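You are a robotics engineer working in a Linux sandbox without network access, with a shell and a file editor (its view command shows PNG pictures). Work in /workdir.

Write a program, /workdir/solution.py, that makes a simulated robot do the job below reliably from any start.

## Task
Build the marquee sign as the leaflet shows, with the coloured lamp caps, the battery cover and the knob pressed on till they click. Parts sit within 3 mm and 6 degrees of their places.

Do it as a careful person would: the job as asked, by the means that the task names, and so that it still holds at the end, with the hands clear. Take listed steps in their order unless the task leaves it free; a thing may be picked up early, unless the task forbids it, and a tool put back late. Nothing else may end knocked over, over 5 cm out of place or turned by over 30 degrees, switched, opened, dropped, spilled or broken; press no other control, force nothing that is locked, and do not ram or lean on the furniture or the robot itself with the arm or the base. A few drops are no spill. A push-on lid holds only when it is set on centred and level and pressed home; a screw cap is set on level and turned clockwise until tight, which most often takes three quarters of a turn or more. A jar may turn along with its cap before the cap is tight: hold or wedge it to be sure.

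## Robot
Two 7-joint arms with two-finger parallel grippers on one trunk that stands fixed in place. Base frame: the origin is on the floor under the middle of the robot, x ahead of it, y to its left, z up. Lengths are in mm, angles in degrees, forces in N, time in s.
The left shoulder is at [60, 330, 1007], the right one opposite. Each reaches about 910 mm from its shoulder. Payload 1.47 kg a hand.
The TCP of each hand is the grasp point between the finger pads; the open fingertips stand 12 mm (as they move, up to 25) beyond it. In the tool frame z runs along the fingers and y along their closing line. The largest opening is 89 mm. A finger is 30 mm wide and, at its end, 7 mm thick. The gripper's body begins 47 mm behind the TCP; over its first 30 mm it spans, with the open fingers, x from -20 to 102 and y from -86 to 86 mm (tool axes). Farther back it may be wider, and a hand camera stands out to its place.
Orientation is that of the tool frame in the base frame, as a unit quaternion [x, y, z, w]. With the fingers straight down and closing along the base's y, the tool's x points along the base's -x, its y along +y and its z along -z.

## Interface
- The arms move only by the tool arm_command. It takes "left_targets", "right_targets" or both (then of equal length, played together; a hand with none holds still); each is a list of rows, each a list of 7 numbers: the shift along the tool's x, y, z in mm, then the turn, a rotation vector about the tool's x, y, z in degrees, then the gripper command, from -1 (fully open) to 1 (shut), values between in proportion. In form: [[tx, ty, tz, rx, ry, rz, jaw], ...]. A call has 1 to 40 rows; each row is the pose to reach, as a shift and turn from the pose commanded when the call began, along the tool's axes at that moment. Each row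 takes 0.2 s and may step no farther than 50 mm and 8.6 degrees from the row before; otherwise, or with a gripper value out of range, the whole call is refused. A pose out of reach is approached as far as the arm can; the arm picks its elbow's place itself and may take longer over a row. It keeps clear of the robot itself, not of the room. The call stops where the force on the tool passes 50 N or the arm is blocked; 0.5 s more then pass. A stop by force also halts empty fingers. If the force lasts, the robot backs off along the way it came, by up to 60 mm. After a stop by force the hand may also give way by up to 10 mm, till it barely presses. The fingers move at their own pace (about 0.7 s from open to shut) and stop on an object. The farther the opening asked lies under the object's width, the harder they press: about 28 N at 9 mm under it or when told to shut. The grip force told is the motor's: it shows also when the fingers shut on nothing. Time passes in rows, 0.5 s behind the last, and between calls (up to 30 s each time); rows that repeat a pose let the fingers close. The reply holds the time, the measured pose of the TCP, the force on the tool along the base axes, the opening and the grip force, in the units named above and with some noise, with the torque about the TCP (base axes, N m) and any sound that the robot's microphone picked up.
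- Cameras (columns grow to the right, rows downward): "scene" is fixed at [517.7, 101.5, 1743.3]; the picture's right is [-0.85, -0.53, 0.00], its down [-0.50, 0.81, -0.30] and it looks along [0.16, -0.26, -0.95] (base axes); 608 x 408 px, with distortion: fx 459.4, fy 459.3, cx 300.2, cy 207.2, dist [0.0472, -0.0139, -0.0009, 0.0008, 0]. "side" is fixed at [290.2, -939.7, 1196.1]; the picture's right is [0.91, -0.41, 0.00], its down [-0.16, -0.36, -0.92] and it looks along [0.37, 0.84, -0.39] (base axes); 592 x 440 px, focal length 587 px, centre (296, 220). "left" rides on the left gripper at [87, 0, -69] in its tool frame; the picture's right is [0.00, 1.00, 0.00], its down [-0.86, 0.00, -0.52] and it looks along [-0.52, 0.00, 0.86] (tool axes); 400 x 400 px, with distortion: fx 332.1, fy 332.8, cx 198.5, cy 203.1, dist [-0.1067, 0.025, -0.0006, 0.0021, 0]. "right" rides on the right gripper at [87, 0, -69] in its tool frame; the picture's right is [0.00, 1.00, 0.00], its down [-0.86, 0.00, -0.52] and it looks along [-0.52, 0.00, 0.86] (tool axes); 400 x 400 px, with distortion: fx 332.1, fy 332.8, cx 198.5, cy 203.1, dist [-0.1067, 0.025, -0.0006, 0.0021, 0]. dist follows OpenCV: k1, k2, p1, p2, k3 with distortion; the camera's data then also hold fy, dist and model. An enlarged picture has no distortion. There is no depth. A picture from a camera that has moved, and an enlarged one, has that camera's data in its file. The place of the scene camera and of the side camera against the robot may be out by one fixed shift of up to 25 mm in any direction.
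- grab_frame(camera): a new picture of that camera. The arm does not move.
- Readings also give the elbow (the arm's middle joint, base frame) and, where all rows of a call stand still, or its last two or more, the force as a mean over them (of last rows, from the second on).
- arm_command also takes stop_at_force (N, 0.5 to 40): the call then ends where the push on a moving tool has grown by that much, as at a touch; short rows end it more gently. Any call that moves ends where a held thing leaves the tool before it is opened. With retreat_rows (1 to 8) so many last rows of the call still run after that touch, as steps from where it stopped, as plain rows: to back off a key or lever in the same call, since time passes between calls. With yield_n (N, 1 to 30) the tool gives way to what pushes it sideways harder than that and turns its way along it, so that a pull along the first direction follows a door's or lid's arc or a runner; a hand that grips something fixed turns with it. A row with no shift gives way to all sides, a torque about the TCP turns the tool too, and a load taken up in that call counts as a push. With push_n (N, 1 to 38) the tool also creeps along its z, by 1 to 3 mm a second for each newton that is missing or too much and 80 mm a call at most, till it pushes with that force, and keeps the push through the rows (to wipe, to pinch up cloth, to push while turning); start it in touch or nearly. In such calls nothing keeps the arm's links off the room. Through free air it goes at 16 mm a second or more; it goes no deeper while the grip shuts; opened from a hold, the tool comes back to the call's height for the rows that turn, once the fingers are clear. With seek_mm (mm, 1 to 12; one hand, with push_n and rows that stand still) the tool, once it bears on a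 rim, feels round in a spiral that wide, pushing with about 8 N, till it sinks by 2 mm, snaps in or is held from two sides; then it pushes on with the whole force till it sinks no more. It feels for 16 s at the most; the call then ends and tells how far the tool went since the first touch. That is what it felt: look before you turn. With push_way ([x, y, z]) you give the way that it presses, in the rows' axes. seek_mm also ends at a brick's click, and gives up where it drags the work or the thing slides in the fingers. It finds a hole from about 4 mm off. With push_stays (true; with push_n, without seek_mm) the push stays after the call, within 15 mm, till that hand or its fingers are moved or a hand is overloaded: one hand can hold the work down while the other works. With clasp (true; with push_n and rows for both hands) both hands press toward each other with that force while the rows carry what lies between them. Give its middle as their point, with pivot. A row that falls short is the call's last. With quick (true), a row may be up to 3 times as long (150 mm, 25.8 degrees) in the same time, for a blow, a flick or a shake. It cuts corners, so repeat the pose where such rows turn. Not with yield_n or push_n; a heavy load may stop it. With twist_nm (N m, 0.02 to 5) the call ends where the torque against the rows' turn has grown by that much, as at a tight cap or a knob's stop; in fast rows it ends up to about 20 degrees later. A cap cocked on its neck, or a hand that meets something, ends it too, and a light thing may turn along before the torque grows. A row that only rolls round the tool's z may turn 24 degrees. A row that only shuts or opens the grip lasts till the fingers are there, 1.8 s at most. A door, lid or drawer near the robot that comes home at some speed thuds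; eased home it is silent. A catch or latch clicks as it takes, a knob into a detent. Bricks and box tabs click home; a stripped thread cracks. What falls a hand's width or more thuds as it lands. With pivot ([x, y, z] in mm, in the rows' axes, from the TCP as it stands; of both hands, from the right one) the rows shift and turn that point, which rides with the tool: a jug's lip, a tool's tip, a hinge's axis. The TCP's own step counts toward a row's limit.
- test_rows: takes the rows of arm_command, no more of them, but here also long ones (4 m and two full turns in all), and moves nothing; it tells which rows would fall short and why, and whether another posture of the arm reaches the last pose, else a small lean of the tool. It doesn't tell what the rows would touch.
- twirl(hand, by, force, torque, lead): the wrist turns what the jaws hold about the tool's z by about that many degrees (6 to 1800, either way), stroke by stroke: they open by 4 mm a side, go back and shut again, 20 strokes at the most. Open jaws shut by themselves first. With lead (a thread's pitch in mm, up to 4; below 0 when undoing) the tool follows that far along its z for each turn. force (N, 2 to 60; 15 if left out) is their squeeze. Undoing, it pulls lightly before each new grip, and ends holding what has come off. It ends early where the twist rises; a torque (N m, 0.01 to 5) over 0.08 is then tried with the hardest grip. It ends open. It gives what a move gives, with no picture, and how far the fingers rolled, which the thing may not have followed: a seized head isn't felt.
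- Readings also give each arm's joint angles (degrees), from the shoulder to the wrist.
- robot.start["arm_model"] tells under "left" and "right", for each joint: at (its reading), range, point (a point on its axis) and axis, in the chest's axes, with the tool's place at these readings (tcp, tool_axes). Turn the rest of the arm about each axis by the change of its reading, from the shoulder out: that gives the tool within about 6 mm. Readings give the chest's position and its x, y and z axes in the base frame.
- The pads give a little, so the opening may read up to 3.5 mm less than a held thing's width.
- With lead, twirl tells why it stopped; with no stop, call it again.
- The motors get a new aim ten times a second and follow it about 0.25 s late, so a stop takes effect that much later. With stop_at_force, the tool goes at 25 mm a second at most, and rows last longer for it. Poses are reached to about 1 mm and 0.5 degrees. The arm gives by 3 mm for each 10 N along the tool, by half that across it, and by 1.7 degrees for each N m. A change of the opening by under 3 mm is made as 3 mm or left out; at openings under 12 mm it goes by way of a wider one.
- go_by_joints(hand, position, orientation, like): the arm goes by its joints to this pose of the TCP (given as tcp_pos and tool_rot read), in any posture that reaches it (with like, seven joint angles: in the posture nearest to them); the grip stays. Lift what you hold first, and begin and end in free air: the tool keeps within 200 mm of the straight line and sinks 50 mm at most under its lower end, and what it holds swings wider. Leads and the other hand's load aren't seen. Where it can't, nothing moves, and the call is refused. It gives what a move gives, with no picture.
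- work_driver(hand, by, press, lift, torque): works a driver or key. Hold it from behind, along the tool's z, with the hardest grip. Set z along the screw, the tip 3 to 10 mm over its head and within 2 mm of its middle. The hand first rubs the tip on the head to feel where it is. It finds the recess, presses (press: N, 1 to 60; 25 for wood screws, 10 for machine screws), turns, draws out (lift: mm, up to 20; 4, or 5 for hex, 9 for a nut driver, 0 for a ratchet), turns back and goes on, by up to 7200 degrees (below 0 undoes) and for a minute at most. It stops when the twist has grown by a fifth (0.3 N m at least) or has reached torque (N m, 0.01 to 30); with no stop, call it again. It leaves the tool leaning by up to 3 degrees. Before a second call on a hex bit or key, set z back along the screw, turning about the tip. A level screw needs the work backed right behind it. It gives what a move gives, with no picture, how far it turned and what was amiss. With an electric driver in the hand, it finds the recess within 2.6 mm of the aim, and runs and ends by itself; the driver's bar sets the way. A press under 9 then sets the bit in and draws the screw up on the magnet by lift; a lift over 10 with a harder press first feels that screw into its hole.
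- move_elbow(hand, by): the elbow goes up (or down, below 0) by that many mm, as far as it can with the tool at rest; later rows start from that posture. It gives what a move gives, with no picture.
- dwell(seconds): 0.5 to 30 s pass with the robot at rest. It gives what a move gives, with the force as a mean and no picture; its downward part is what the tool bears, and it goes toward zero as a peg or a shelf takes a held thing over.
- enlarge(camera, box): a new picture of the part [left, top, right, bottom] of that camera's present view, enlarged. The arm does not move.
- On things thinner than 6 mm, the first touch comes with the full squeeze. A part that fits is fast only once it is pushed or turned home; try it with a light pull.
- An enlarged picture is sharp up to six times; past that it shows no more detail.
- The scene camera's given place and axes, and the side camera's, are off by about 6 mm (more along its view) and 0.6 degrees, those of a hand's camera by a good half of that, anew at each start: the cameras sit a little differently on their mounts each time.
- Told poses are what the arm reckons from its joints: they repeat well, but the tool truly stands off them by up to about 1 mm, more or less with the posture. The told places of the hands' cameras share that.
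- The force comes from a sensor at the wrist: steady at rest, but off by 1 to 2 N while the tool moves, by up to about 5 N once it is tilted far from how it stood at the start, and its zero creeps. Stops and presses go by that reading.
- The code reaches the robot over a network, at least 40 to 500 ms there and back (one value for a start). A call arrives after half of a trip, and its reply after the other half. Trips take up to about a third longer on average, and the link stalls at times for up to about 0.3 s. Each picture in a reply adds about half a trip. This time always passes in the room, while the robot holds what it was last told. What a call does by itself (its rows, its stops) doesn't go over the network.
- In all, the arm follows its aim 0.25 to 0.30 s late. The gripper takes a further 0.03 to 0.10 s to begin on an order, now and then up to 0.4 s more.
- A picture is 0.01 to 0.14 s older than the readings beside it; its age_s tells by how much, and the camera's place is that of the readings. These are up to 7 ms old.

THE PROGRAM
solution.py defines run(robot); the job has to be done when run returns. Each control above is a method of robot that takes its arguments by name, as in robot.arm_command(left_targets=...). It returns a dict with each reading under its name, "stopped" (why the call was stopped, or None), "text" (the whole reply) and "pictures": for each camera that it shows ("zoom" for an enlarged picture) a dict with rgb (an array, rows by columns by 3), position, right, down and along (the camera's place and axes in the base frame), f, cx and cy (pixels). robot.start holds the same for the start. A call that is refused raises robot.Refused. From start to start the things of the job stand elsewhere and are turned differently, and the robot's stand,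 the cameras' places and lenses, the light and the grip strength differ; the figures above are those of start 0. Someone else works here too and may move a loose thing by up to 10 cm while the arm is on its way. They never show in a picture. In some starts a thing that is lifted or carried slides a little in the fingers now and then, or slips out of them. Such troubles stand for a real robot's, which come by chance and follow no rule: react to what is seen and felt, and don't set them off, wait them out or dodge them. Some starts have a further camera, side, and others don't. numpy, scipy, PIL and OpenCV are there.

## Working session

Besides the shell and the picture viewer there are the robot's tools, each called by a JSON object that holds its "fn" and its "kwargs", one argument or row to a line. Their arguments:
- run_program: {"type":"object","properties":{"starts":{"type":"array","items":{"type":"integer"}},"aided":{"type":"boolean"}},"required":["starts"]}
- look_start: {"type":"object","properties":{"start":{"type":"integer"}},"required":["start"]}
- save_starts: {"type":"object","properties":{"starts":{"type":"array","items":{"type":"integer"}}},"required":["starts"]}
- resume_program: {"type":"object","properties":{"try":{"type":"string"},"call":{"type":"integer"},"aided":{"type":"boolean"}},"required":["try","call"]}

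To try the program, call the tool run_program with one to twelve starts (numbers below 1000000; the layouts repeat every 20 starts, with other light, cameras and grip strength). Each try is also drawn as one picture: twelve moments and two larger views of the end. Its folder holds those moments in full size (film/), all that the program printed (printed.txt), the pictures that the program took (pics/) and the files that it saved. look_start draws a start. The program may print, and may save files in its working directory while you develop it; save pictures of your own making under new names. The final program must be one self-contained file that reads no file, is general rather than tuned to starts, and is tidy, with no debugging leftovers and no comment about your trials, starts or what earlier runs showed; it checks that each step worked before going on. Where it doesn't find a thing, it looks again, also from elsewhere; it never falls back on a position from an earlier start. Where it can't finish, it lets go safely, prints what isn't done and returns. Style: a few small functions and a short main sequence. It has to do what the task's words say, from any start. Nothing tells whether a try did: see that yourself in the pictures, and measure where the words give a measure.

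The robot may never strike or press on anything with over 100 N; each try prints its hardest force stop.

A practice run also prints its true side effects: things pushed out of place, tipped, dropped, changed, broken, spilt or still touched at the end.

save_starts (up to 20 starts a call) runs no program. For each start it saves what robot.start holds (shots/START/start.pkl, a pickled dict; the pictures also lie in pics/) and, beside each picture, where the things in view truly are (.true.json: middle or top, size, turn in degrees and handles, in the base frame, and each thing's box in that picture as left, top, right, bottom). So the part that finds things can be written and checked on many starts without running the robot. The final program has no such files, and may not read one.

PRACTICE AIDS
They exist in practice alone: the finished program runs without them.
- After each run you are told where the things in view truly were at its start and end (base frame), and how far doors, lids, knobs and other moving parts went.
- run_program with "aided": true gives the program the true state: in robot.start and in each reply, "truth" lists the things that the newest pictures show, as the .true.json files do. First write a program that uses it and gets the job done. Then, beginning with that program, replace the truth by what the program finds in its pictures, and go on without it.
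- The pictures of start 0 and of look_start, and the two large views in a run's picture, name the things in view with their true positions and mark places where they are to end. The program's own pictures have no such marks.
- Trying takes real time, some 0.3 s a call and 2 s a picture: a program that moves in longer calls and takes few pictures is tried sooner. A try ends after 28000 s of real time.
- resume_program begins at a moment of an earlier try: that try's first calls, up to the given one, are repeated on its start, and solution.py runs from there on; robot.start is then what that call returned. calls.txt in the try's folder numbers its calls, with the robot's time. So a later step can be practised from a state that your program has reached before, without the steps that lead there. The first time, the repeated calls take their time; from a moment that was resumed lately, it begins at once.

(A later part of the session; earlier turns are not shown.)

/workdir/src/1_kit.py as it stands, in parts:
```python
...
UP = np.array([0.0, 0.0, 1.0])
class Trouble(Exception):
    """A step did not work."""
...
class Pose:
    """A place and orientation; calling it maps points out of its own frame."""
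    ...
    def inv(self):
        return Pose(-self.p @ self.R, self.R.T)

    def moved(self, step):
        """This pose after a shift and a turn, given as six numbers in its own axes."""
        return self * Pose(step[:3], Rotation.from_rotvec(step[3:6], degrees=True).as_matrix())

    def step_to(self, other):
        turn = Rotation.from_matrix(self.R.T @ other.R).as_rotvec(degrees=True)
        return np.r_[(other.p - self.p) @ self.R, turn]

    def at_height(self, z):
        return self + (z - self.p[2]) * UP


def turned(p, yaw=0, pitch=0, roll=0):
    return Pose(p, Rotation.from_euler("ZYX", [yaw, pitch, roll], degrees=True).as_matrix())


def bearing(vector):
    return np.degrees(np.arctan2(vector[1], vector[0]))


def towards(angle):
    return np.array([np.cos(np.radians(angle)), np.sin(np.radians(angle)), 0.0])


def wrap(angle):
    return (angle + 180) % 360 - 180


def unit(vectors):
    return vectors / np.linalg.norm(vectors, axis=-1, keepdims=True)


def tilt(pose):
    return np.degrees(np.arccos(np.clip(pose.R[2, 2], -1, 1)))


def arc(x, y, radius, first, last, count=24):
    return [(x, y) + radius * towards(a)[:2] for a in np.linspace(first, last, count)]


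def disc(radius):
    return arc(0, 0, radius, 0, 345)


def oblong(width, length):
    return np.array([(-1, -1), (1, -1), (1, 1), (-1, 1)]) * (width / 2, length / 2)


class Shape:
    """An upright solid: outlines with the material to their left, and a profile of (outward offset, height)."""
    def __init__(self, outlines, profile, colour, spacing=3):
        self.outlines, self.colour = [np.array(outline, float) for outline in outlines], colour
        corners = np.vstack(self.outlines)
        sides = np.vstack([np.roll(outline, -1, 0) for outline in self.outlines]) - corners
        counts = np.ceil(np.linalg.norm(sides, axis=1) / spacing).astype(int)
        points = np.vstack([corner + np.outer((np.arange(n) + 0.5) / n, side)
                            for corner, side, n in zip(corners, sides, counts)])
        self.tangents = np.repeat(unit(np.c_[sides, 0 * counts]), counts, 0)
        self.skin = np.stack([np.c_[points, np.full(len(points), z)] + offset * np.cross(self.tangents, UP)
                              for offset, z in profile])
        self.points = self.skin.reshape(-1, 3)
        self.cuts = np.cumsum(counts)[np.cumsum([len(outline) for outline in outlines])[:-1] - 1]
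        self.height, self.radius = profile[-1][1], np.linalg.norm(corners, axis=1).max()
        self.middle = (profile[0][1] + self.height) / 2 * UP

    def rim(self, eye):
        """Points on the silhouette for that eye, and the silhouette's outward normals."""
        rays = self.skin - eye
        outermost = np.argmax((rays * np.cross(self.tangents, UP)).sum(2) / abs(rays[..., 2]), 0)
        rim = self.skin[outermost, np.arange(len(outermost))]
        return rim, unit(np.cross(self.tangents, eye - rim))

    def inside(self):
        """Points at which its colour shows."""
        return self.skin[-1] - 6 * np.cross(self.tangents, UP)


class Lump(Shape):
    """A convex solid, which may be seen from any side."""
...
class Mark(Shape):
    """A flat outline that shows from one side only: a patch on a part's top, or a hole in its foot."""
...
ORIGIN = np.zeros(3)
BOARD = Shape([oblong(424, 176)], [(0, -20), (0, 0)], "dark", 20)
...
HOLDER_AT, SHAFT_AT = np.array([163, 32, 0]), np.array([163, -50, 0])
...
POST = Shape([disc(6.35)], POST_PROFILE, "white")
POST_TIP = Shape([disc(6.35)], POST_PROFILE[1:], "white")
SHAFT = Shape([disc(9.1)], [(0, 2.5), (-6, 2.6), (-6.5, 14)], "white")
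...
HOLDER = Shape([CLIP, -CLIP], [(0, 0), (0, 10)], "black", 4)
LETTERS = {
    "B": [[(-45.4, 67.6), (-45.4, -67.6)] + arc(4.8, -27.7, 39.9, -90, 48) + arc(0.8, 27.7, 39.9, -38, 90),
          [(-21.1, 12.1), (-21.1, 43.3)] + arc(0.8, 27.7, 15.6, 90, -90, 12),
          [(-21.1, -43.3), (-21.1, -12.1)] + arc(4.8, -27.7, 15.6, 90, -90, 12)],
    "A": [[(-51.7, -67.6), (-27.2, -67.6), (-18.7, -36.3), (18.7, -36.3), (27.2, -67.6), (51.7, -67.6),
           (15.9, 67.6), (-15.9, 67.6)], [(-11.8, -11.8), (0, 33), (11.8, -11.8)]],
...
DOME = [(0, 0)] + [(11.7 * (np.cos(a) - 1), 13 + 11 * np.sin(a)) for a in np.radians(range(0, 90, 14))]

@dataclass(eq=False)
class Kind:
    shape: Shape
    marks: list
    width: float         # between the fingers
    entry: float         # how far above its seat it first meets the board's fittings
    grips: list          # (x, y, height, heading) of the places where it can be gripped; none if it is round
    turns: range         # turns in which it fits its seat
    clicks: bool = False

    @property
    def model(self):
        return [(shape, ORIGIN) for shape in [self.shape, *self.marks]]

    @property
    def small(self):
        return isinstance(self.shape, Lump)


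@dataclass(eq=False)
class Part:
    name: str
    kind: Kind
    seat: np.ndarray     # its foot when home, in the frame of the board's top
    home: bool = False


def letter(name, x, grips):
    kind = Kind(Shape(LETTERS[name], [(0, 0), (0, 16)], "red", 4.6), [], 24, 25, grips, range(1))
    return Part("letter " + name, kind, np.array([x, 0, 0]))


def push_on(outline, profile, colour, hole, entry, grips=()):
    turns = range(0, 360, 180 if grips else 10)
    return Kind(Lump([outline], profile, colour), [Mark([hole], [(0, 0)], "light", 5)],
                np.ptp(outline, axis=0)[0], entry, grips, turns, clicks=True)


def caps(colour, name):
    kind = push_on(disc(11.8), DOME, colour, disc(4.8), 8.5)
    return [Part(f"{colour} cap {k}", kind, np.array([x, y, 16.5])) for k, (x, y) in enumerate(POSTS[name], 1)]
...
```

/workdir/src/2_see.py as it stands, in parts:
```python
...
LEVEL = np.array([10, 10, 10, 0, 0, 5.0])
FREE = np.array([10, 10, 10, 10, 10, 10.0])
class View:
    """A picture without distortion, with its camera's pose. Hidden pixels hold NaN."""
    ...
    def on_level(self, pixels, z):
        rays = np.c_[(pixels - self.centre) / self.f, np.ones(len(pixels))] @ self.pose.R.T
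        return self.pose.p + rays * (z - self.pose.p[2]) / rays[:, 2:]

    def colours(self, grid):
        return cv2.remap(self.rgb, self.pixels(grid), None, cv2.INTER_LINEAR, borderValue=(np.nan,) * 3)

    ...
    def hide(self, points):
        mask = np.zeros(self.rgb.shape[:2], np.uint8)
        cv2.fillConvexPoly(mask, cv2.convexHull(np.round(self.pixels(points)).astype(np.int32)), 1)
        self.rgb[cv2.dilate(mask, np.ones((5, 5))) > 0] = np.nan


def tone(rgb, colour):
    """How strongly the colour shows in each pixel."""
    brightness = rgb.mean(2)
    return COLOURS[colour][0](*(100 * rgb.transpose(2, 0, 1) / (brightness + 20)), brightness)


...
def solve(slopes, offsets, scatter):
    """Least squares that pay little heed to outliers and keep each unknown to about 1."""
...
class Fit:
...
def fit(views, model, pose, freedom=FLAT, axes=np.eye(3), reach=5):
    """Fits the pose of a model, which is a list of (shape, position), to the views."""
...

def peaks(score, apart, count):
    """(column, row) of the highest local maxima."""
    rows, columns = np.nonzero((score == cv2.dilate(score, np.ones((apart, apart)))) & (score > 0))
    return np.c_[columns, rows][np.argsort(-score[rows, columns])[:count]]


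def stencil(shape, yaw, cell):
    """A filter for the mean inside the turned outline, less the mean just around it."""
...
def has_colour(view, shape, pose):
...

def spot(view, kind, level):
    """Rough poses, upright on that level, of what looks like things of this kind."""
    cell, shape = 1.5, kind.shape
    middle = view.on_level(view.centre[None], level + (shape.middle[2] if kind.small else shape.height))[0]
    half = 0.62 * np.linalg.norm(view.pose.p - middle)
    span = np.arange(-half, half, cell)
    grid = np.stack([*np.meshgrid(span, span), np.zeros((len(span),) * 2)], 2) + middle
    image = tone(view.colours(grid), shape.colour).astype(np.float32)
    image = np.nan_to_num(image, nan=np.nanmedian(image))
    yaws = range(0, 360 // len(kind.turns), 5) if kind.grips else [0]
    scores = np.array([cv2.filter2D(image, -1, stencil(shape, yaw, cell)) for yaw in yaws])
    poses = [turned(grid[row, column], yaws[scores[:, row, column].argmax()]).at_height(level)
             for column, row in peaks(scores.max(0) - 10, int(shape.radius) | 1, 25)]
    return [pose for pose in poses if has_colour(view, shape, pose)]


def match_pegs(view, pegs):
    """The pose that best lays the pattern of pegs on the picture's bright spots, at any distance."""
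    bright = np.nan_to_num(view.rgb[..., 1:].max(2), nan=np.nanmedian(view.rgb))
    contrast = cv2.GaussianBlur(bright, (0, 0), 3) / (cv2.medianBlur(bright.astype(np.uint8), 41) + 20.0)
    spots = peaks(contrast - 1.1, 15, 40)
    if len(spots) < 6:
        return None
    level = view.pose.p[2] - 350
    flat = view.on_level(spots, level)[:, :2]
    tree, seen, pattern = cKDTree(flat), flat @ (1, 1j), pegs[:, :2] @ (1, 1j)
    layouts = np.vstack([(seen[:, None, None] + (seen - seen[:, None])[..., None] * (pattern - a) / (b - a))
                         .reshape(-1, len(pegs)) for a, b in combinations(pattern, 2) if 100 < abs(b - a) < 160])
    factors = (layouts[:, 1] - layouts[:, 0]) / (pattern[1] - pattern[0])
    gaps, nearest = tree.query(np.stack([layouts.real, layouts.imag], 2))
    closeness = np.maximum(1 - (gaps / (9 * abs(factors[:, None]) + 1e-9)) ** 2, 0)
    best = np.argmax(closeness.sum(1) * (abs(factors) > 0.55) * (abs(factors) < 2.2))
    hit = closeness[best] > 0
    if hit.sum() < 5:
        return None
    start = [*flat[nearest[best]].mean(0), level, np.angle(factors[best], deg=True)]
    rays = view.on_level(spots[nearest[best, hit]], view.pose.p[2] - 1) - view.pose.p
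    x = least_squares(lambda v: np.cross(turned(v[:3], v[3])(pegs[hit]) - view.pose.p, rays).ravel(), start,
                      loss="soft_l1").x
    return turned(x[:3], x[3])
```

View /workdir/runs/009_start0/film.png

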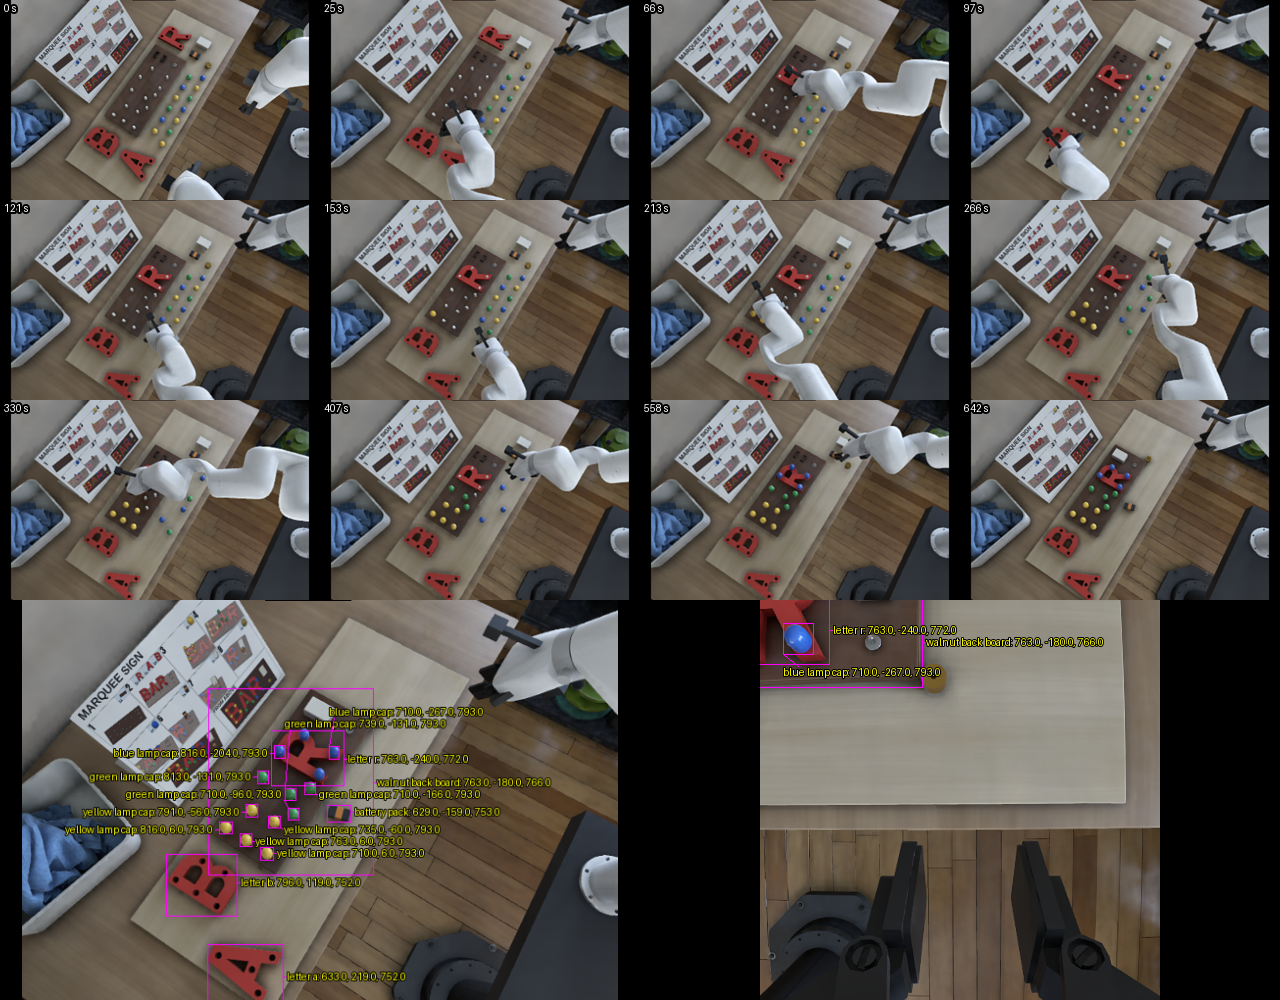

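```bash
cd /workdir && python3 - <<'E'
import re
p='src/1_kit.py'; s=open(p).read()
s=s.replace('''        self.skin = np.stack([np.c_[points, np.full(len(points), z)] + offset * np.cross(self.tangents, UP)
                              for offset, z in profile])
        self.points = self.skin.reshape(-1, 3)
        self.cuts = np.cumsum(counts)[np.cumsum([len(outline) for outline in outlines])[:-1] - 1]
        self.height, self.radius = profile[-1][1], np.linalg.norm(corners, axis=1).max()
        self.middle = (profile[0][1] + self.height) / 2 * UP
''','''        self.outward = np.cross(self.tangents, UP)
        self.skin = np.stack([np.c_[points, np.full(len(points), z)] + offset * self.outward for offset, z in profile])
        self.height, self.radius = profile[-1][1], np.linalg.norm(corners, axis=1).max()
        self.middle = (profile[0][1] + self.height) / 2 * UP
        self.points = self.skin.reshape(-1, 3)
        self.top = np.vstack([self.skin[-1] - k * min(4, self.radius / 9) * self.outward for k in (1, 2, 3)])
''')
s=s.replace("(rays * np.cross(self.tangents, UP)).sum(2)","(rays * self.outward).sum(2)")
s=s.replace("        return self.skin[-1] - 6 * np.cross(self.tangents, UP)","        return self.top")
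s=s.replace('''def arc(x, y''','''def crossing(lines):
    """The point nearest to the lines, each given by two points."""
    across = [np.eye(3) - np.outer(unit(b - a), unit(b - a)) for a, b in lines]
    return np.linalg.solve(sum(across), sum(m @ a for m, (a, _) in zip(across, lines)))


def arc(x, y''')
s=s.replace('''def tilt(pose):''','''def apart(a, b):
    """The distance in plan view."""
    return np.linalg.norm(np.subtract(a, b)[..., :2], axis=-1)


def tilt(pose):''')
a=s.index('@dataclass(eq=False)\nclass Kind')
s=s[:a]+'''@dataclass(eq=False)
class Kind:
    shape: Shape
    marks: list
    width: float         # between the fingers
    entry: float         # how far above its seat it first meets the board's fittings
    symmetry: int        # the turn after which it fits its seat again
    clicks: bool = False
    grips: tuple = ()    # of a letter: (x, y, height, heading) of the strokes that leave room for the fingers
    pad: tuple = (0, 0)  # where to press on its top

    @property
    def model(self):
        return [(shape, ORIGIN) for shape in [self.shape, *self.marks]]

    @property
    def small(self):
        return isinstance(self.shape, Lump)


@dataclass(eq=False)
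class Part:
    name: str
    kind: Kind
    seat: np.ndarray     # its foot when home, in the frame of the board's top
    home: bool = False


def letter(name, x, pad, *grips):
    shape = Shape(LETTERS[name], [(0, 0), (0, 16)], "red", 4.6)
    return Part("letter " + name, Kind(shape, [], 24.3, 25, 360, grips=grips, pad=pad), np.array([x, 0, 0]))


def push_on(outline, profile, colour, hole, entry, symmetry=10):
    return Kind(Lump([outline], profile, colour), [Mark([hole], [(0, 0)], "dark", 2)],
                np.ptp(outline, axis=0)[0], entry, symmetry, clicks=True)


def caps(colour, name):
    kind = push_on(disc(11.8), DOME, colour, disc(4.8), 8.5)
    return [Part(f"{colour} cap {k}", kind, np.array([x, y, 16.5])) for k, (x, y) in enumerate(POSTS[name], 1)]


def leaflet():
    """The parts in the order of the leaflet's steps."""
    battery = Kind(Lump([oblong(26.2, 48)], [(0, 0.5), (0, 16.5), (-1, 17.5)], "banded"),
                   [Mark([oblong(26.4, 15.6)], [(0, 17.5)], "orange")], 26.4, 10, 180)
    cover = push_on(oblong(42, 64), [(0, 0), (0, 23.3), (-1.7, 25)], "white", oblong(36, 58), 18, 180)
    knob = push_on(disc(14), [(0, 0), (0, 16), (-2, 18)], "brass", disc(3.4), 10)
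    return [letter("R", 60.7, (-5, 0), (-36, -30, 3.5, 90), (-36, 27.7, 5.5, 90), (22, -40, 3.5, 118),
                   (-8, 55.4, 5.5, 0)),
            letter("A", -48.2, (19, 2), (35.8, -54, 3.5, 104.8), (-35.8, -54, 3.5, 75.2)),
            letter("B", -152.2, (0, 0), (-33.3, -27.7, 5.5, 90), (-33.3, 27.7, 5.5, 90), (-5, -55.4, 5.5, 0)),
            *caps("yellow", "B"), *caps("green", "A"), *caps("blue", "R"),
            Part("battery pack", battery, HOLDER_AT),
            Part("battery cover", cover, HOLDER_AT),
            Part("knob", knob, SHAFT_AT + 4 * UP)]


'''
open(p,'w').write(s)

p='src/2_see.py'; s=open(p).read()
a=s.index('def spot(view'); b=s.index('def match_pegs')
s=s[:a]+'''def spot(view, kind, level):
    """Rough poses, upright on that level, of what looks like things of this kind."""
    cell, shape = 1.5, kind.shape
    frame = view.on_level((oblong(1, 1) + 0.5) * view.rgb.shape[1::-1], level + shape.middle[2])
    grid = np.stack(np.meshgrid(*map(np.arange, frame.min(0), frame.max(0) + 1, [cell] * 3)), 3)[:, :, 0]
    image = tone(view.colours(grid), shape.colour).astype(np.float32)
    image = np.nan_to_num(image, nan=np.nanpercentile(image, 35))
    yaws = range(0, kind.symmetry, 5)
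    scores = np.array([cv2.filter2D(image, -1, stencil(shape, yaw, cell)) for yaw in yaws])
    poses = [turned(grid[row, column], yaws[scores[:, row, column].argmax()]).at_height(level)
             for column, row in peaks(scores.max(0) - 10, int(shape.radius) | 1, 25)]
    return [pose for pose in poses if has_colour(view, shape, pose)]


def postures(shape, pose):
    """The upright pose, and the ways in which the shape may have tumbled there."""
    angles = (45, 90, 135) if isinstance(shape, Lump) else (12,)
    turns = [ORIGIN] + [angle * towards(way) for angle, way in product(angles, range(0, 360, 45))]
    turns += [180 * towards(90)] * isinstance(shape, Lump)
    return [pose.moved(np.r_[shape.middle, turn]) * Pose(-shape.middle) for turn in turns]


def locate(views, kind, near):
    """Fits a thing of that kind near the pose, whichever way up, to views from two sides."""
    middle, guesses = kind.shape.middle, []
    for poses in product(*(spot(view, kind, near.p[2])[:3] for view in views)):
        point = crossing([(view.pose.p, pose(middle)) for view, pose in zip(views, poses)])
        guesses.append(Pose(point - middle, poses[0].R))
    if not guesses:
        return Fit(near, 0, -999)
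    guess = min(guesses, key=lambda pose: np.linalg.norm(pose.p - near.p))
    fits = [fit(views, kind.model, pose, FREE) for pose in postures(kind.shape, guess)]
    return max(fits, key=lambda found: found.evidence + 6 * (tilt(found.pose) < 8))


'''+s[b:]
s=s.replace("def peaks(score, apart, count)","def peaks(score, window, count)").replace("np.ones((apart, apart))","np.ones((window, window))")
open(p,'w').write(s)
E
cat > src/3_arm.py <<'E'
# ---------------------------------------------------------------- moving

LEAN = 31     # at this lean a hand's camera looks straight down
TIP = 24.7    # how far the fingertips stand beyond the TCP, unless they are wide open
OPEN = 89


def leaning(point, heading, lean=LEAN):
    """The tool pose that leans toward the heading, with the low side of the fingertips at the point."""
    return turned(point, heading, -lean, 180) * Pose((13 * np.clip(lean / 20, -1, 1), 0, -TIP))


def heading_of(tool):
    return bearing(tool.R[:, 1]) + 90


def lean_of(tool):
    return np.degrees(np.arcsin(tool.R[2, 0]))


def hand_room(tool, opening, obstacles):
    """The least distance from the hand to those of the points that stand higher than its fingertips."""
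    lowest = tool([(-15, 0, TIP), (15, 0, TIP)])[:, 2].min()
    x, y, z = tool.inv()(obstacles[obstacles[:, 2] > lowest]).T
    half = np.interp(TIP - z, [17, 18, 40, 56, 72], [6.2, 12, 14, 26, 45]) / 2
    fingers = np.max([abs(x) - 15, abs(abs(y) - opening / 2 - half) - half, z - TIP], 0)
    body = np.max([abs(x - 41) - 61 + np.clip(z + 77, -30, 0), abs(y) - 86, z + 47], 0)
    return np.minimum(fingers, body).min(initial=50)


class Arm:
    def __init__(self, robot, hand):
        self.robot, self.hand = robot, hand
        self.shoulder = np.add(robot.start["chest position"], robot.start["arm_model"][hand]["point"][0])
        self.opening, self.clicks, self.mount_error = OPEN, 0, np.zeros(6)
        self.read(robot.start)
        self.aim = self.pose
        self.camera = self.view(robot.start["pictures"][hand])
        self.camera.pose = self.pose.inv() * self.camera.pose

    def read(self, reply):
        position, turn, force, self.width = (reply[f"{self.hand}_{name}"]
                                             for name in ("tcp_pos", "tool_rot", "contact_force", "grip_width"))
        self.pose, self.force = Pose(position, Rotation.from_quat(turn).as_matrix()), np.array(force)
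        self.clicks += any(sound in str(reply.get("heard")) for sound in ("snap", "click"))
        return reply["stopped"]

    def spare_reach(self, tool):
        shoulder = tool.inv()(self.shoulder)
        return 640 - np.hypot(np.hypot(*shoulder[:2]) - 76, shoulder[2] + 247)

    def heading_to(self, point):
        return bearing(point - self.shoulder)

    def play(self, path, **options):
        """Runs through the poses, one a row, and keeps track of the commanded pose. Tells why it stopped."""
        for first in range(0, len(path), 40):
            stretch = path[first:first + 40]
            rows = [np.r_[self.aim.step_to(pose), 1 - 2 * self.opening / OPEN].tolist() for pose in stretch]
            stopped = self.read(self.robot.arm_command(**{self.hand + "_targets": rows}, **options))
            self.aim = self.pose if stopped else stretch[-1]
            if stopped:
                return stopped
        return None

    def path(self, targets, stride):
        """Straight lines through the targets, in steps."""
        path = []
        for start, end in zip([self.aim, *targets], targets):
            step = start.step_to(end)
            count = 1 + int(max(np.linalg.norm(step[:3]) / stride, np.linalg.norm(step[3:]) / 7))
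            path += [start.moved(step * k / count) for k in range(1, count + 1)]
        return path

    def go(self, *targets, stride=25):
        """Moves through free air."""
        stopped = self.play(self.path(targets, stride))
        if stopped:
            raise Trouble(stopped)
        error = self.aim.step_to(self.pose)
        self.aim = self.aim.moved(error * (1 if np.linalg.norm(error) > 2.5 else 0.45))

    def settle(self, target, within=0.5):
        """Moves to a pose and repeats that till the coarse steps of the joints land close to it."""
        for _ in range(5):
            self.go(target, stride=15)
            if np.linalg.norm((self.pose.p - target.p) * (1, 1, 0.3)) < within:
                break
        if np.linalg.norm(self.pose.step_to(target)) > 4:
            raise Trouble("the arm does not get there")

    def lower(self, z, stride=2):
        """Goes straight down to that height unless it touches something; tells whether it did."""
        target = self.aim.at_height(z)
        touched = self.play(self.path([target], stride), stop_at_force=2 + stride / 2)
        if touched:
            self.aim = target.at_height(self.pose.p[2])
        return bool(touched)

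    def rise(self, z):
        if self.aim.p[2] < z - 2:
            self.go(self.aim.at_height(z), stride=20)

    def travel(self, target, z):
        """Goes to the target, or over it, by a way that keeps the TCP above z."""
        self.rise(z)
        self.go(target.at_height(max(z, target.p[2])), stride=35)

    def grip(self, opening):
        if opening != self.opening:
            self.opening = opening
            self.play([self.aim] * 2)

    def park(self):
        """Takes the rest posture: to the side, elbow up, camera outward."""
        rest = leaning(self.shoulder + (440, 110 * np.sign(self.shoulder[1]), -20), 0)
        self.read(self.robot.go_by_joints(hand=self.hand, position=rest.p.tolist(), like=[0, 0, 0, 130, 0, 15, 0],
                                          orientation=Rotation.from_matrix(rest.R).as_quat().tolist()))
        self.aim = self.pose

    def vantage(self, point, distance, heading, lean=LEAN):
        """The pose from which the camera looks at the point."""
        tool = leaning(point, heading, lean)
        return tool + (point - (tool * self.camera.pose)((0, 0, distance)))

    def view(self, picture):
        axes = Rotation.from_matrix(np.c_[picture["right"], picture["down"], picture["along"]]).as_matrix()
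        return View(picture, Pose(picture["position"], axes).moved(self.mount_error))

    def look(self, detail=None):
        """A view from the hand's camera with the fingers hidden; enlarged around the detail's points, if given."""
        if detail is None:
            view = self.view(self.robot.grab_frame(camera=self.hand)["pictures"][self.hand])
        else:
            pixels = self.camera.pixels(self.pose.inv()(detail)).clip(10, np.array(self.camera.rgb.shape[1::-1]) - 10)
            box = np.r_[pixels.min(0) - 10, pixels.max(0) + 10].astype(int).tolist()
            view = self.view(self.robot.enlarge(camera=self.hand, box=box)["pictures"]["zoom"])
        tip = np.interp(self.width, [0, 45, 60, OPEN], [25.5, 24.5, 22.5, 13])
        for side in (1, -1):
            for sections in ([(tip, 7), (tip - 19, 12), (tip - 40, 14)], [(tip - 40, 14), (tip - 60, 30)]):
                view.hide(self.pose([(x, side * (self.width / 2 + y), z)
                                     for z, thickness in sections for x, y in product((-15, 15), (0, thickness))]))
        return view

    def press(self, force):
        """From a touch, pushes down harder and harder, up to that force or till a click is heard, and lets up."""
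        start, rest, clicks = self.aim, self.force, self.clicks
        way = -UP - 0.2 * towards(heading_of(start))  # under load the leaning hand gives forward
        for _ in range(14):
            push = self.force - rest
            if self.clicks > clicks or push[2] > force or self.pose.p[2] < start.p[2] - 14:
                break
            relief = np.clip(0.3 * push, -1.5, 1.5) * (1, 1, 0)
            if self.play(self.path([self.aim + way * np.clip(force - push[2], 2, 7.5) + relief], 3)):
                break
        self.play(self.path([start + 3 * UP], 15))


E
cat > src/4_job.py <<'E'
# ---------------------------------------------------------------- finding

@dataclass(eq=False)
class Thing:
    """A loose part, where it was last seen; while it is held, its pose is in the tool frame."""
    kind: Kind
    pose: Pose
    agreement: float = 1


class Bench:
    """The two arms, and what is known of the board and the parts."""

    def __init__(self, robot):
        self.arms = [Arm(robot, "right"), Arm(robot, "left")]
        self.arm = self.arms[0]
        self.parts = leaflet()
        self.board, self.held = None, None
        self.loose = []
        self.clearings = []  # places on the table from which parts were taken

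    @property
    def table(self):
        return self.board(BOARD.points[0])[2]

    @property
    def clear(self):
        """The height of the TCP at which the hand, and what it holds, passes over everything."""
        return self.board.p[2] + 85 if self.board else self.arm.shoulder[2] - 110

    def use(self, arm):
        if arm is not self.arm:
            self.arm.rise(self.clear + 50)
            self.arm.park()
            self.arm = arm
        return arm

    def reach(self, point, distance):
        """Changes arms if the one in use cannot bring its camera near that far over the point."""
        return self.use(max(self.arms, key=lambda arm: min(0, arm.spare_reach(
            arm.vantage(point, distance, arm.heading_to(point)))) + 25 * (arm is self.arm)))

    def hover(self, point, distance, turn=0, lean=LEAN):
        """Points the camera at the point, as nearly as the arm reaches."""
        arm = self.arm
        tool = arm.vantage(point, distance, arm.heading_to(point) + turn, lean)
        while arm.spare_reach(tool) < 0:
            tool = tool + -5 * towards(arm.heading_to(tool.p))
        arm.travel(tool, self.clear)
        return arm

    def fittings(self):
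        """What shows of the pegs and fittings on the board by now, as a model."""
        home = [part for part in self.parts if part.home]
        bare = [(POST_TIP if any(part.name == "letter " + name for part in home) else POST, np.array([x, y, 0]))
                for name in POSTS for x, y in POSTS[name]] + [(SHAFT, SHAFT_AT), (HOLDER, HOLDER_AT)]
        return ([(part.kind.shape, part.seat) for part in home if part.kind.clicks]
                + [(shape, at) for shape, at in bare if all(apart(part.seat, at) > 1 for part in home)])

    def obstacles(self, but=None):
        """Points on everything that stands on the table."""
        fixed = self.fittings() + [(part.kind.shape, part.seat) for part in self.parts if part.home]
        things = [(shape, self.board * Pose(at)) for shape, at in [(SLAB, ORIGIN), *fixed]]
        things += [(thing.kind.shape, thing.pose) for thing in self.loose if thing is not but]
        return np.vstack([pose(points) for shape, pose in things for points in (shape.points, shape.top)])

    def kinds_left(self):
        return list(dict.fromkeys(part.kind for part in self.parts if not part.home))

    def hide_fitted(self, view):
        """Blanks the fitted parts that could be taken for those sought next."""
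        for part in self.parts:
            if part.home and part.kind.small == self.kinds_left()[0].small:
                view.hide(self.board(part.seat + part.kind.shape.points))
        return view


def find_board(bench):
    """Scans the table from high up till the pattern of the board's pegs is seen."""
    model = bench.fittings()
    pegs = np.array([at + shape.middle for shape, at in model if at[0] < SHAFT_AT[0]])
    for x, y in product((660, 780, 520), (-150, 100, -400, 350)):
        point = np.array([x, y, bench.arm.shoulder[2] - 250])
        if not bench.held:
            bench.reach(point, 300)
        view = bench.hover(point, 390).look()
        guess = match_pegs(view, pegs)
        found = guess and fit([view], model, guess, LEVEL)
        if found and found.agreement > 0.55:
            bench.board = found.pose.at_height((bench.board or found.pose).p[2])
            return
    raise Trouble("the back board is not to be seen")


def feel(bench, point, depth):
    """Lowers the shut fingertips onto the point, at most that depth past it; tells how far above it they touch."""
    arm = bench.arm
    tool = leaning(point + UP, arm.heading_to(point)) + 1.7 * towards(arm.heading_to(point))
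    arm.rise(tool.p[2] + 4 + depth)
    arm.grip(0)
    arm.settle(tool.at_height(arm.aim.p[2]), 0.8)
    if not arm.lower(tool.p[2] - depth - 4):
        raise Trouble("the fingers feel nothing there")
    return arm.pose.p[2] - tool.p[2]


def gauge_board(bench):
    """Finds the board, and its exact height by touching a bare spot between its pegs."""
    find_board(bench)
    spot = bench.board((-10, 0, 0))
    arm = bench.reach(spot, 200)
    arm.travel(leaning(spot, arm.heading_to(spot)), bench.clear - 15)
    bench.board += feel(bench, spot, 8) * UP


def calibrate(bench, arm):
    """Finds how the arm's camera sits on its mount, from several views of the pegs."""
    bench.use(arm)
    target = min([(-130, -10, 15), (35, 0, 15)], key=lambda point: apart(bench.board(point), arm.shoulder))
    sightings = []
    for distance, turn, lean in ((320, 0, LEAN), (190, -40, LEAN), (180, 0, LEAN), (190, 40, LEAN)):
        view = bench.hover(bench.board(target), distance, turn, lean).look()
        rough = fit([view], bench.fittings(), bench.board, reach=12)
        found = fit([view], bench.fittings(), rough.pose, LEVEL)
        if found.agreement < 0.6:
            raise Trouble("the back board is not where it was")
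        sightings.append((view.pose, view.pose.inv()(found.pose(target))))

    def misfits(x):
        seen = np.array([camera.moved(x[:6])(point) for camera, point in sightings])
        return np.r_[(seen - bench.board(target) - (*x[6:], 0)).ravel(), x[:3] / 8, x[3:6]]

    result = least_squares(misfits, np.zeros(8))
    if abs(result.fun).max() > 2.5:
        raise Trouble("the views of the pegs disagree")
    arm.mount_error += result.x[:6]
    bench.board += (*result.x[6:], 0)


def survey(bench, point):
    """Looks down on the table around the point, and notes the loose parts there."""
    bench.reach(point, 300)
    view = bench.hide_fitted(bench.hover(point, 360).look())
    found = []
    for kind in bench.kinds_left():
        for rough in spot(view, kind, bench.table):
            best = fit([view], kind.model, rough)
            found.append(Thing(kind, best.pose if best.agreement > 0.5 else rough, best.agreement))
    bench.loose = [thing for thing in bench.loose
                   if np.isnan(view.colours(thing.pose(thing.kind.shape.points)[None])).mean() > 0.1]
    for new in sorted(found, key=lambda thing: thing.agreement):
        if min(apart(new.pose.p, arm.shoulder) for arm in bench.arms) < 900:
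            rivals = [old for old in bench.loose if old.kind is new.kind
                      and apart(old.pose.p, new.pose.p) < new.kind.shape.radius]
            if all(new.agreement > old.agreement - 0.1 for old in rivals):
                bench.loose = [old for old in bench.loose if old not in rivals] + [new]


def outlooks(bench):
    """Points from above which the whole table around the board is seen; the first three cover the near side."""
    places = [(-270, -80), (0, -140), (270, -80), (430, -60), (-430, -60), (150, 60), (-150, 60)]
    return list(bench.board([(x, y, -20) for x, y in places]))


def inspect(bench, thing):
    """Looks at the thing from two sides, which tells how it lies; tells whether it is what it seemed."""
    kind, point = thing.kind, Pose(thing.pose(thing.kind.shape.middle)).at_height(bench.table).p
    across = 65 * towards(bench.reach(point, 215).heading_to(point) + 90)
    detail = point + (kind.shape.radius + 20) * np.vstack([np.eye(3), -np.eye(3)[:2]]) + 12 * UP
    views = [bench.hide_fitted(bench.hover(eye, 215).look(detail if kind.small else None))
             for eye in sorted([point - across, point + across], key=lambda eye: apart(eye, bench.arm.pose.p))]
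    fits = {other: locate(views, other, Pose(point)) for other in bench.kinds_left() if other.small == kind.small}
    best = fits[kind]
    if tilt(best.pose) < (8 if kind.small else 2.5) and abs(best.pose.p[2] - bench.table) < 4:
        best.pose = fit(views, kind.model, turned(best.pose.p, bearing(best.pose.R[:, 0])).at_height(bench.table)).pose
    thing.pose = best.pose
    return best.agreement > 0.5 and all(best.agreement >= other.agreement for other in fits.values()
                                        if apart(other.pose.p, best.pose.p) < kind.shape.radius)


def find(bench, part):
    """A loose thing of the part's kind. Where none is known, it searches the table, beginning nearby."""
    seat, hand = bench.board(part.seat), bench.arm.pose.p
    places = sorted(outlooks(bench), key=lambda point: apart(point, hand))
    while True:
        known = [thing for thing in bench.loose if thing.kind is part.kind]
        for thing in sorted(known, key=lambda thing: (thing.agreement < 0.75, apart(thing.pose.p, seat))):
            if inspect(bench, thing):
                return thing
            bench.loose.remove(thing)
        if not places:
            raise Trouble("it is not to be seen")
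        survey(bench, places.pop(0))


# ---------------------------------------------------------------- planning

LEANS = (LEAN, 42, 15, 0, -15, 60)
IMPOSSIBLE = -1000


def breadth(kind, held):
    """The width between the fingers of a thing that has this pose in the tool frame."""
    return np.ptp(held(kind.shape.points)[:, 1]) if kind.small else kind.width


def grips(thing, lean):
    """The tool poses with that lean in which the thing can be gripped where it lies, each with its merit."""
    kind, pose = thing.kind, thing.pose
    if not kind.small:
        return [(pose * leaning(grip[:3] - back * towards(grip[3] + turn), grip[3] + turn, lean), back / 5 - 3 * k)
                for (k, grip), turn, back in product(enumerate(kind.grips), (0, 180), (5, 0))]
    points = pose(kind.shape.points)
    widths = np.array([np.ptp(points @ towards(heading + 90)) for heading in range(360)])
    headings = range(0, 360, 10) if np.ptp(widths) < 1.2 else np.nonzero(
        widths == minimum_filter1d(widths, 61, mode="wrap"))[0]
    foot = Pose(pose(kind.shape.middle)).at_height(max(points[:, 2].min(), bench.table)).p
    return [(leaning(foot + (3 + extra) * UP, heading, lean), -8 * extra)
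            for heading, extra in product(headings, (0, 3, 6))]


def seatings(bench, arm, part, held):
    """The tool poses that put a thing held like this on the part's seat, each with its merit."""
    upright = abs(held.R[1, 2]) < 0.15 and 20 < lean_of(held.inv()) < 50
    if not upright or held.R[2, 2] > 0 or abs(breadth(part.kind, held) - part.kind.width) > 4:
        return []
    return [(bench.board * turned(part.seat, turn) * held.inv(), 0) for turn in range(0, 360, part.kind.symmetry)]


def restings(bench, arm, part, held):
    """The tool poses that put a thing held like this on a free place, each with the merit of how it then lies."""
    kind, obstacles, options = part.kind, bench.obstacles(), []
    places = sorted(bench.clearings, key=lambda place: abs(apart(place, arm.shoulder) - 560) / 10
                    - min(apart(obstacles, place).min() - kind.shape.radius, 40) * 3)
    for place, turn, lean in product(places[:3], (0, -45, 45, -90, 90), LEANS):
        tool = leaning(place + 2 * UP, arm.heading_to(place) + turn, lean)
        pose = tool * held
        shift = (place - pose(kind.shape.middle)) * (1, 1, 0) + max(place[2] - pose(kind.shape.points)[:, 2].min(), 0) * UP
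        way = bearing(pose.R[:, 2 if tilt(pose) > 35 else 1]) - arm.heading_to(place)
        period = 360 if tilt(pose) > 35 else kind.symmetry
        askew = abs(wrap(way * 360 / period)) * period / 360
        options.append((tool + shift, -4 * max(tilt(pose) - 15 * kind.small, 0) - 1.3 * askew))
    return options


def rank(bench, arm, options, opening):
    """The (tool pose, merit) options that the arm can take, best first, with its ease added to their merits."""
    obstacles, ranked = bench.obstacles(), []
    for tool, merit in options:
        twist = abs(wrap(heading_of(tool) - arm.heading_to(tool.p)))
        reach = min(arm.spare_reach(tool), arm.spare_reach(tool.at_height(bench.clear)))
        if twist < 100 and reach > -3:
            room = hand_room(tool, opening, obstacles)
            ease = 10 * min(room - 4, 0) + 100 * min(room, 0) + 2 * min(reach - 5, 0) - twist ** 2 / 100
            ranked.append((tool, merit + ease - abs(lean_of(tool) - LEAN)))
    return sorted(ranked, key=lambda option: -option[1])


def plan(bench, part, thing):
    """Chooses an arm and a grip: to seat the thing if that can be done, or else to lay it down better."""
    direct = [(seatings, LEANS[:2], -250)] if tilt(thing.pose) < 8 or not thing.kind.small else []
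    for goals, leans, enough in direct + [(restings, LEANS, IMPOSSIBLE)]:
        plans = []
        for arm, lean in product(bench.arms, leans):
            for tool, merit in grips_for(bench, arm, thing, lean)[:4]:
                held = tool.inv() * thing.pose
                ends = rank(bench, arm, goals(bench, arm, part, held), breadth(thing.kind, held) + 6)
                plans += [(merit + end[1], arm, tool) for end in ends[:1] if merit + end[1] > enough]
        if plans:
            return max(plans, key=lambda option: option[0])[1:]
    raise Trouble("the fingers cannot get at it")
E
```

```text
(no output)
```

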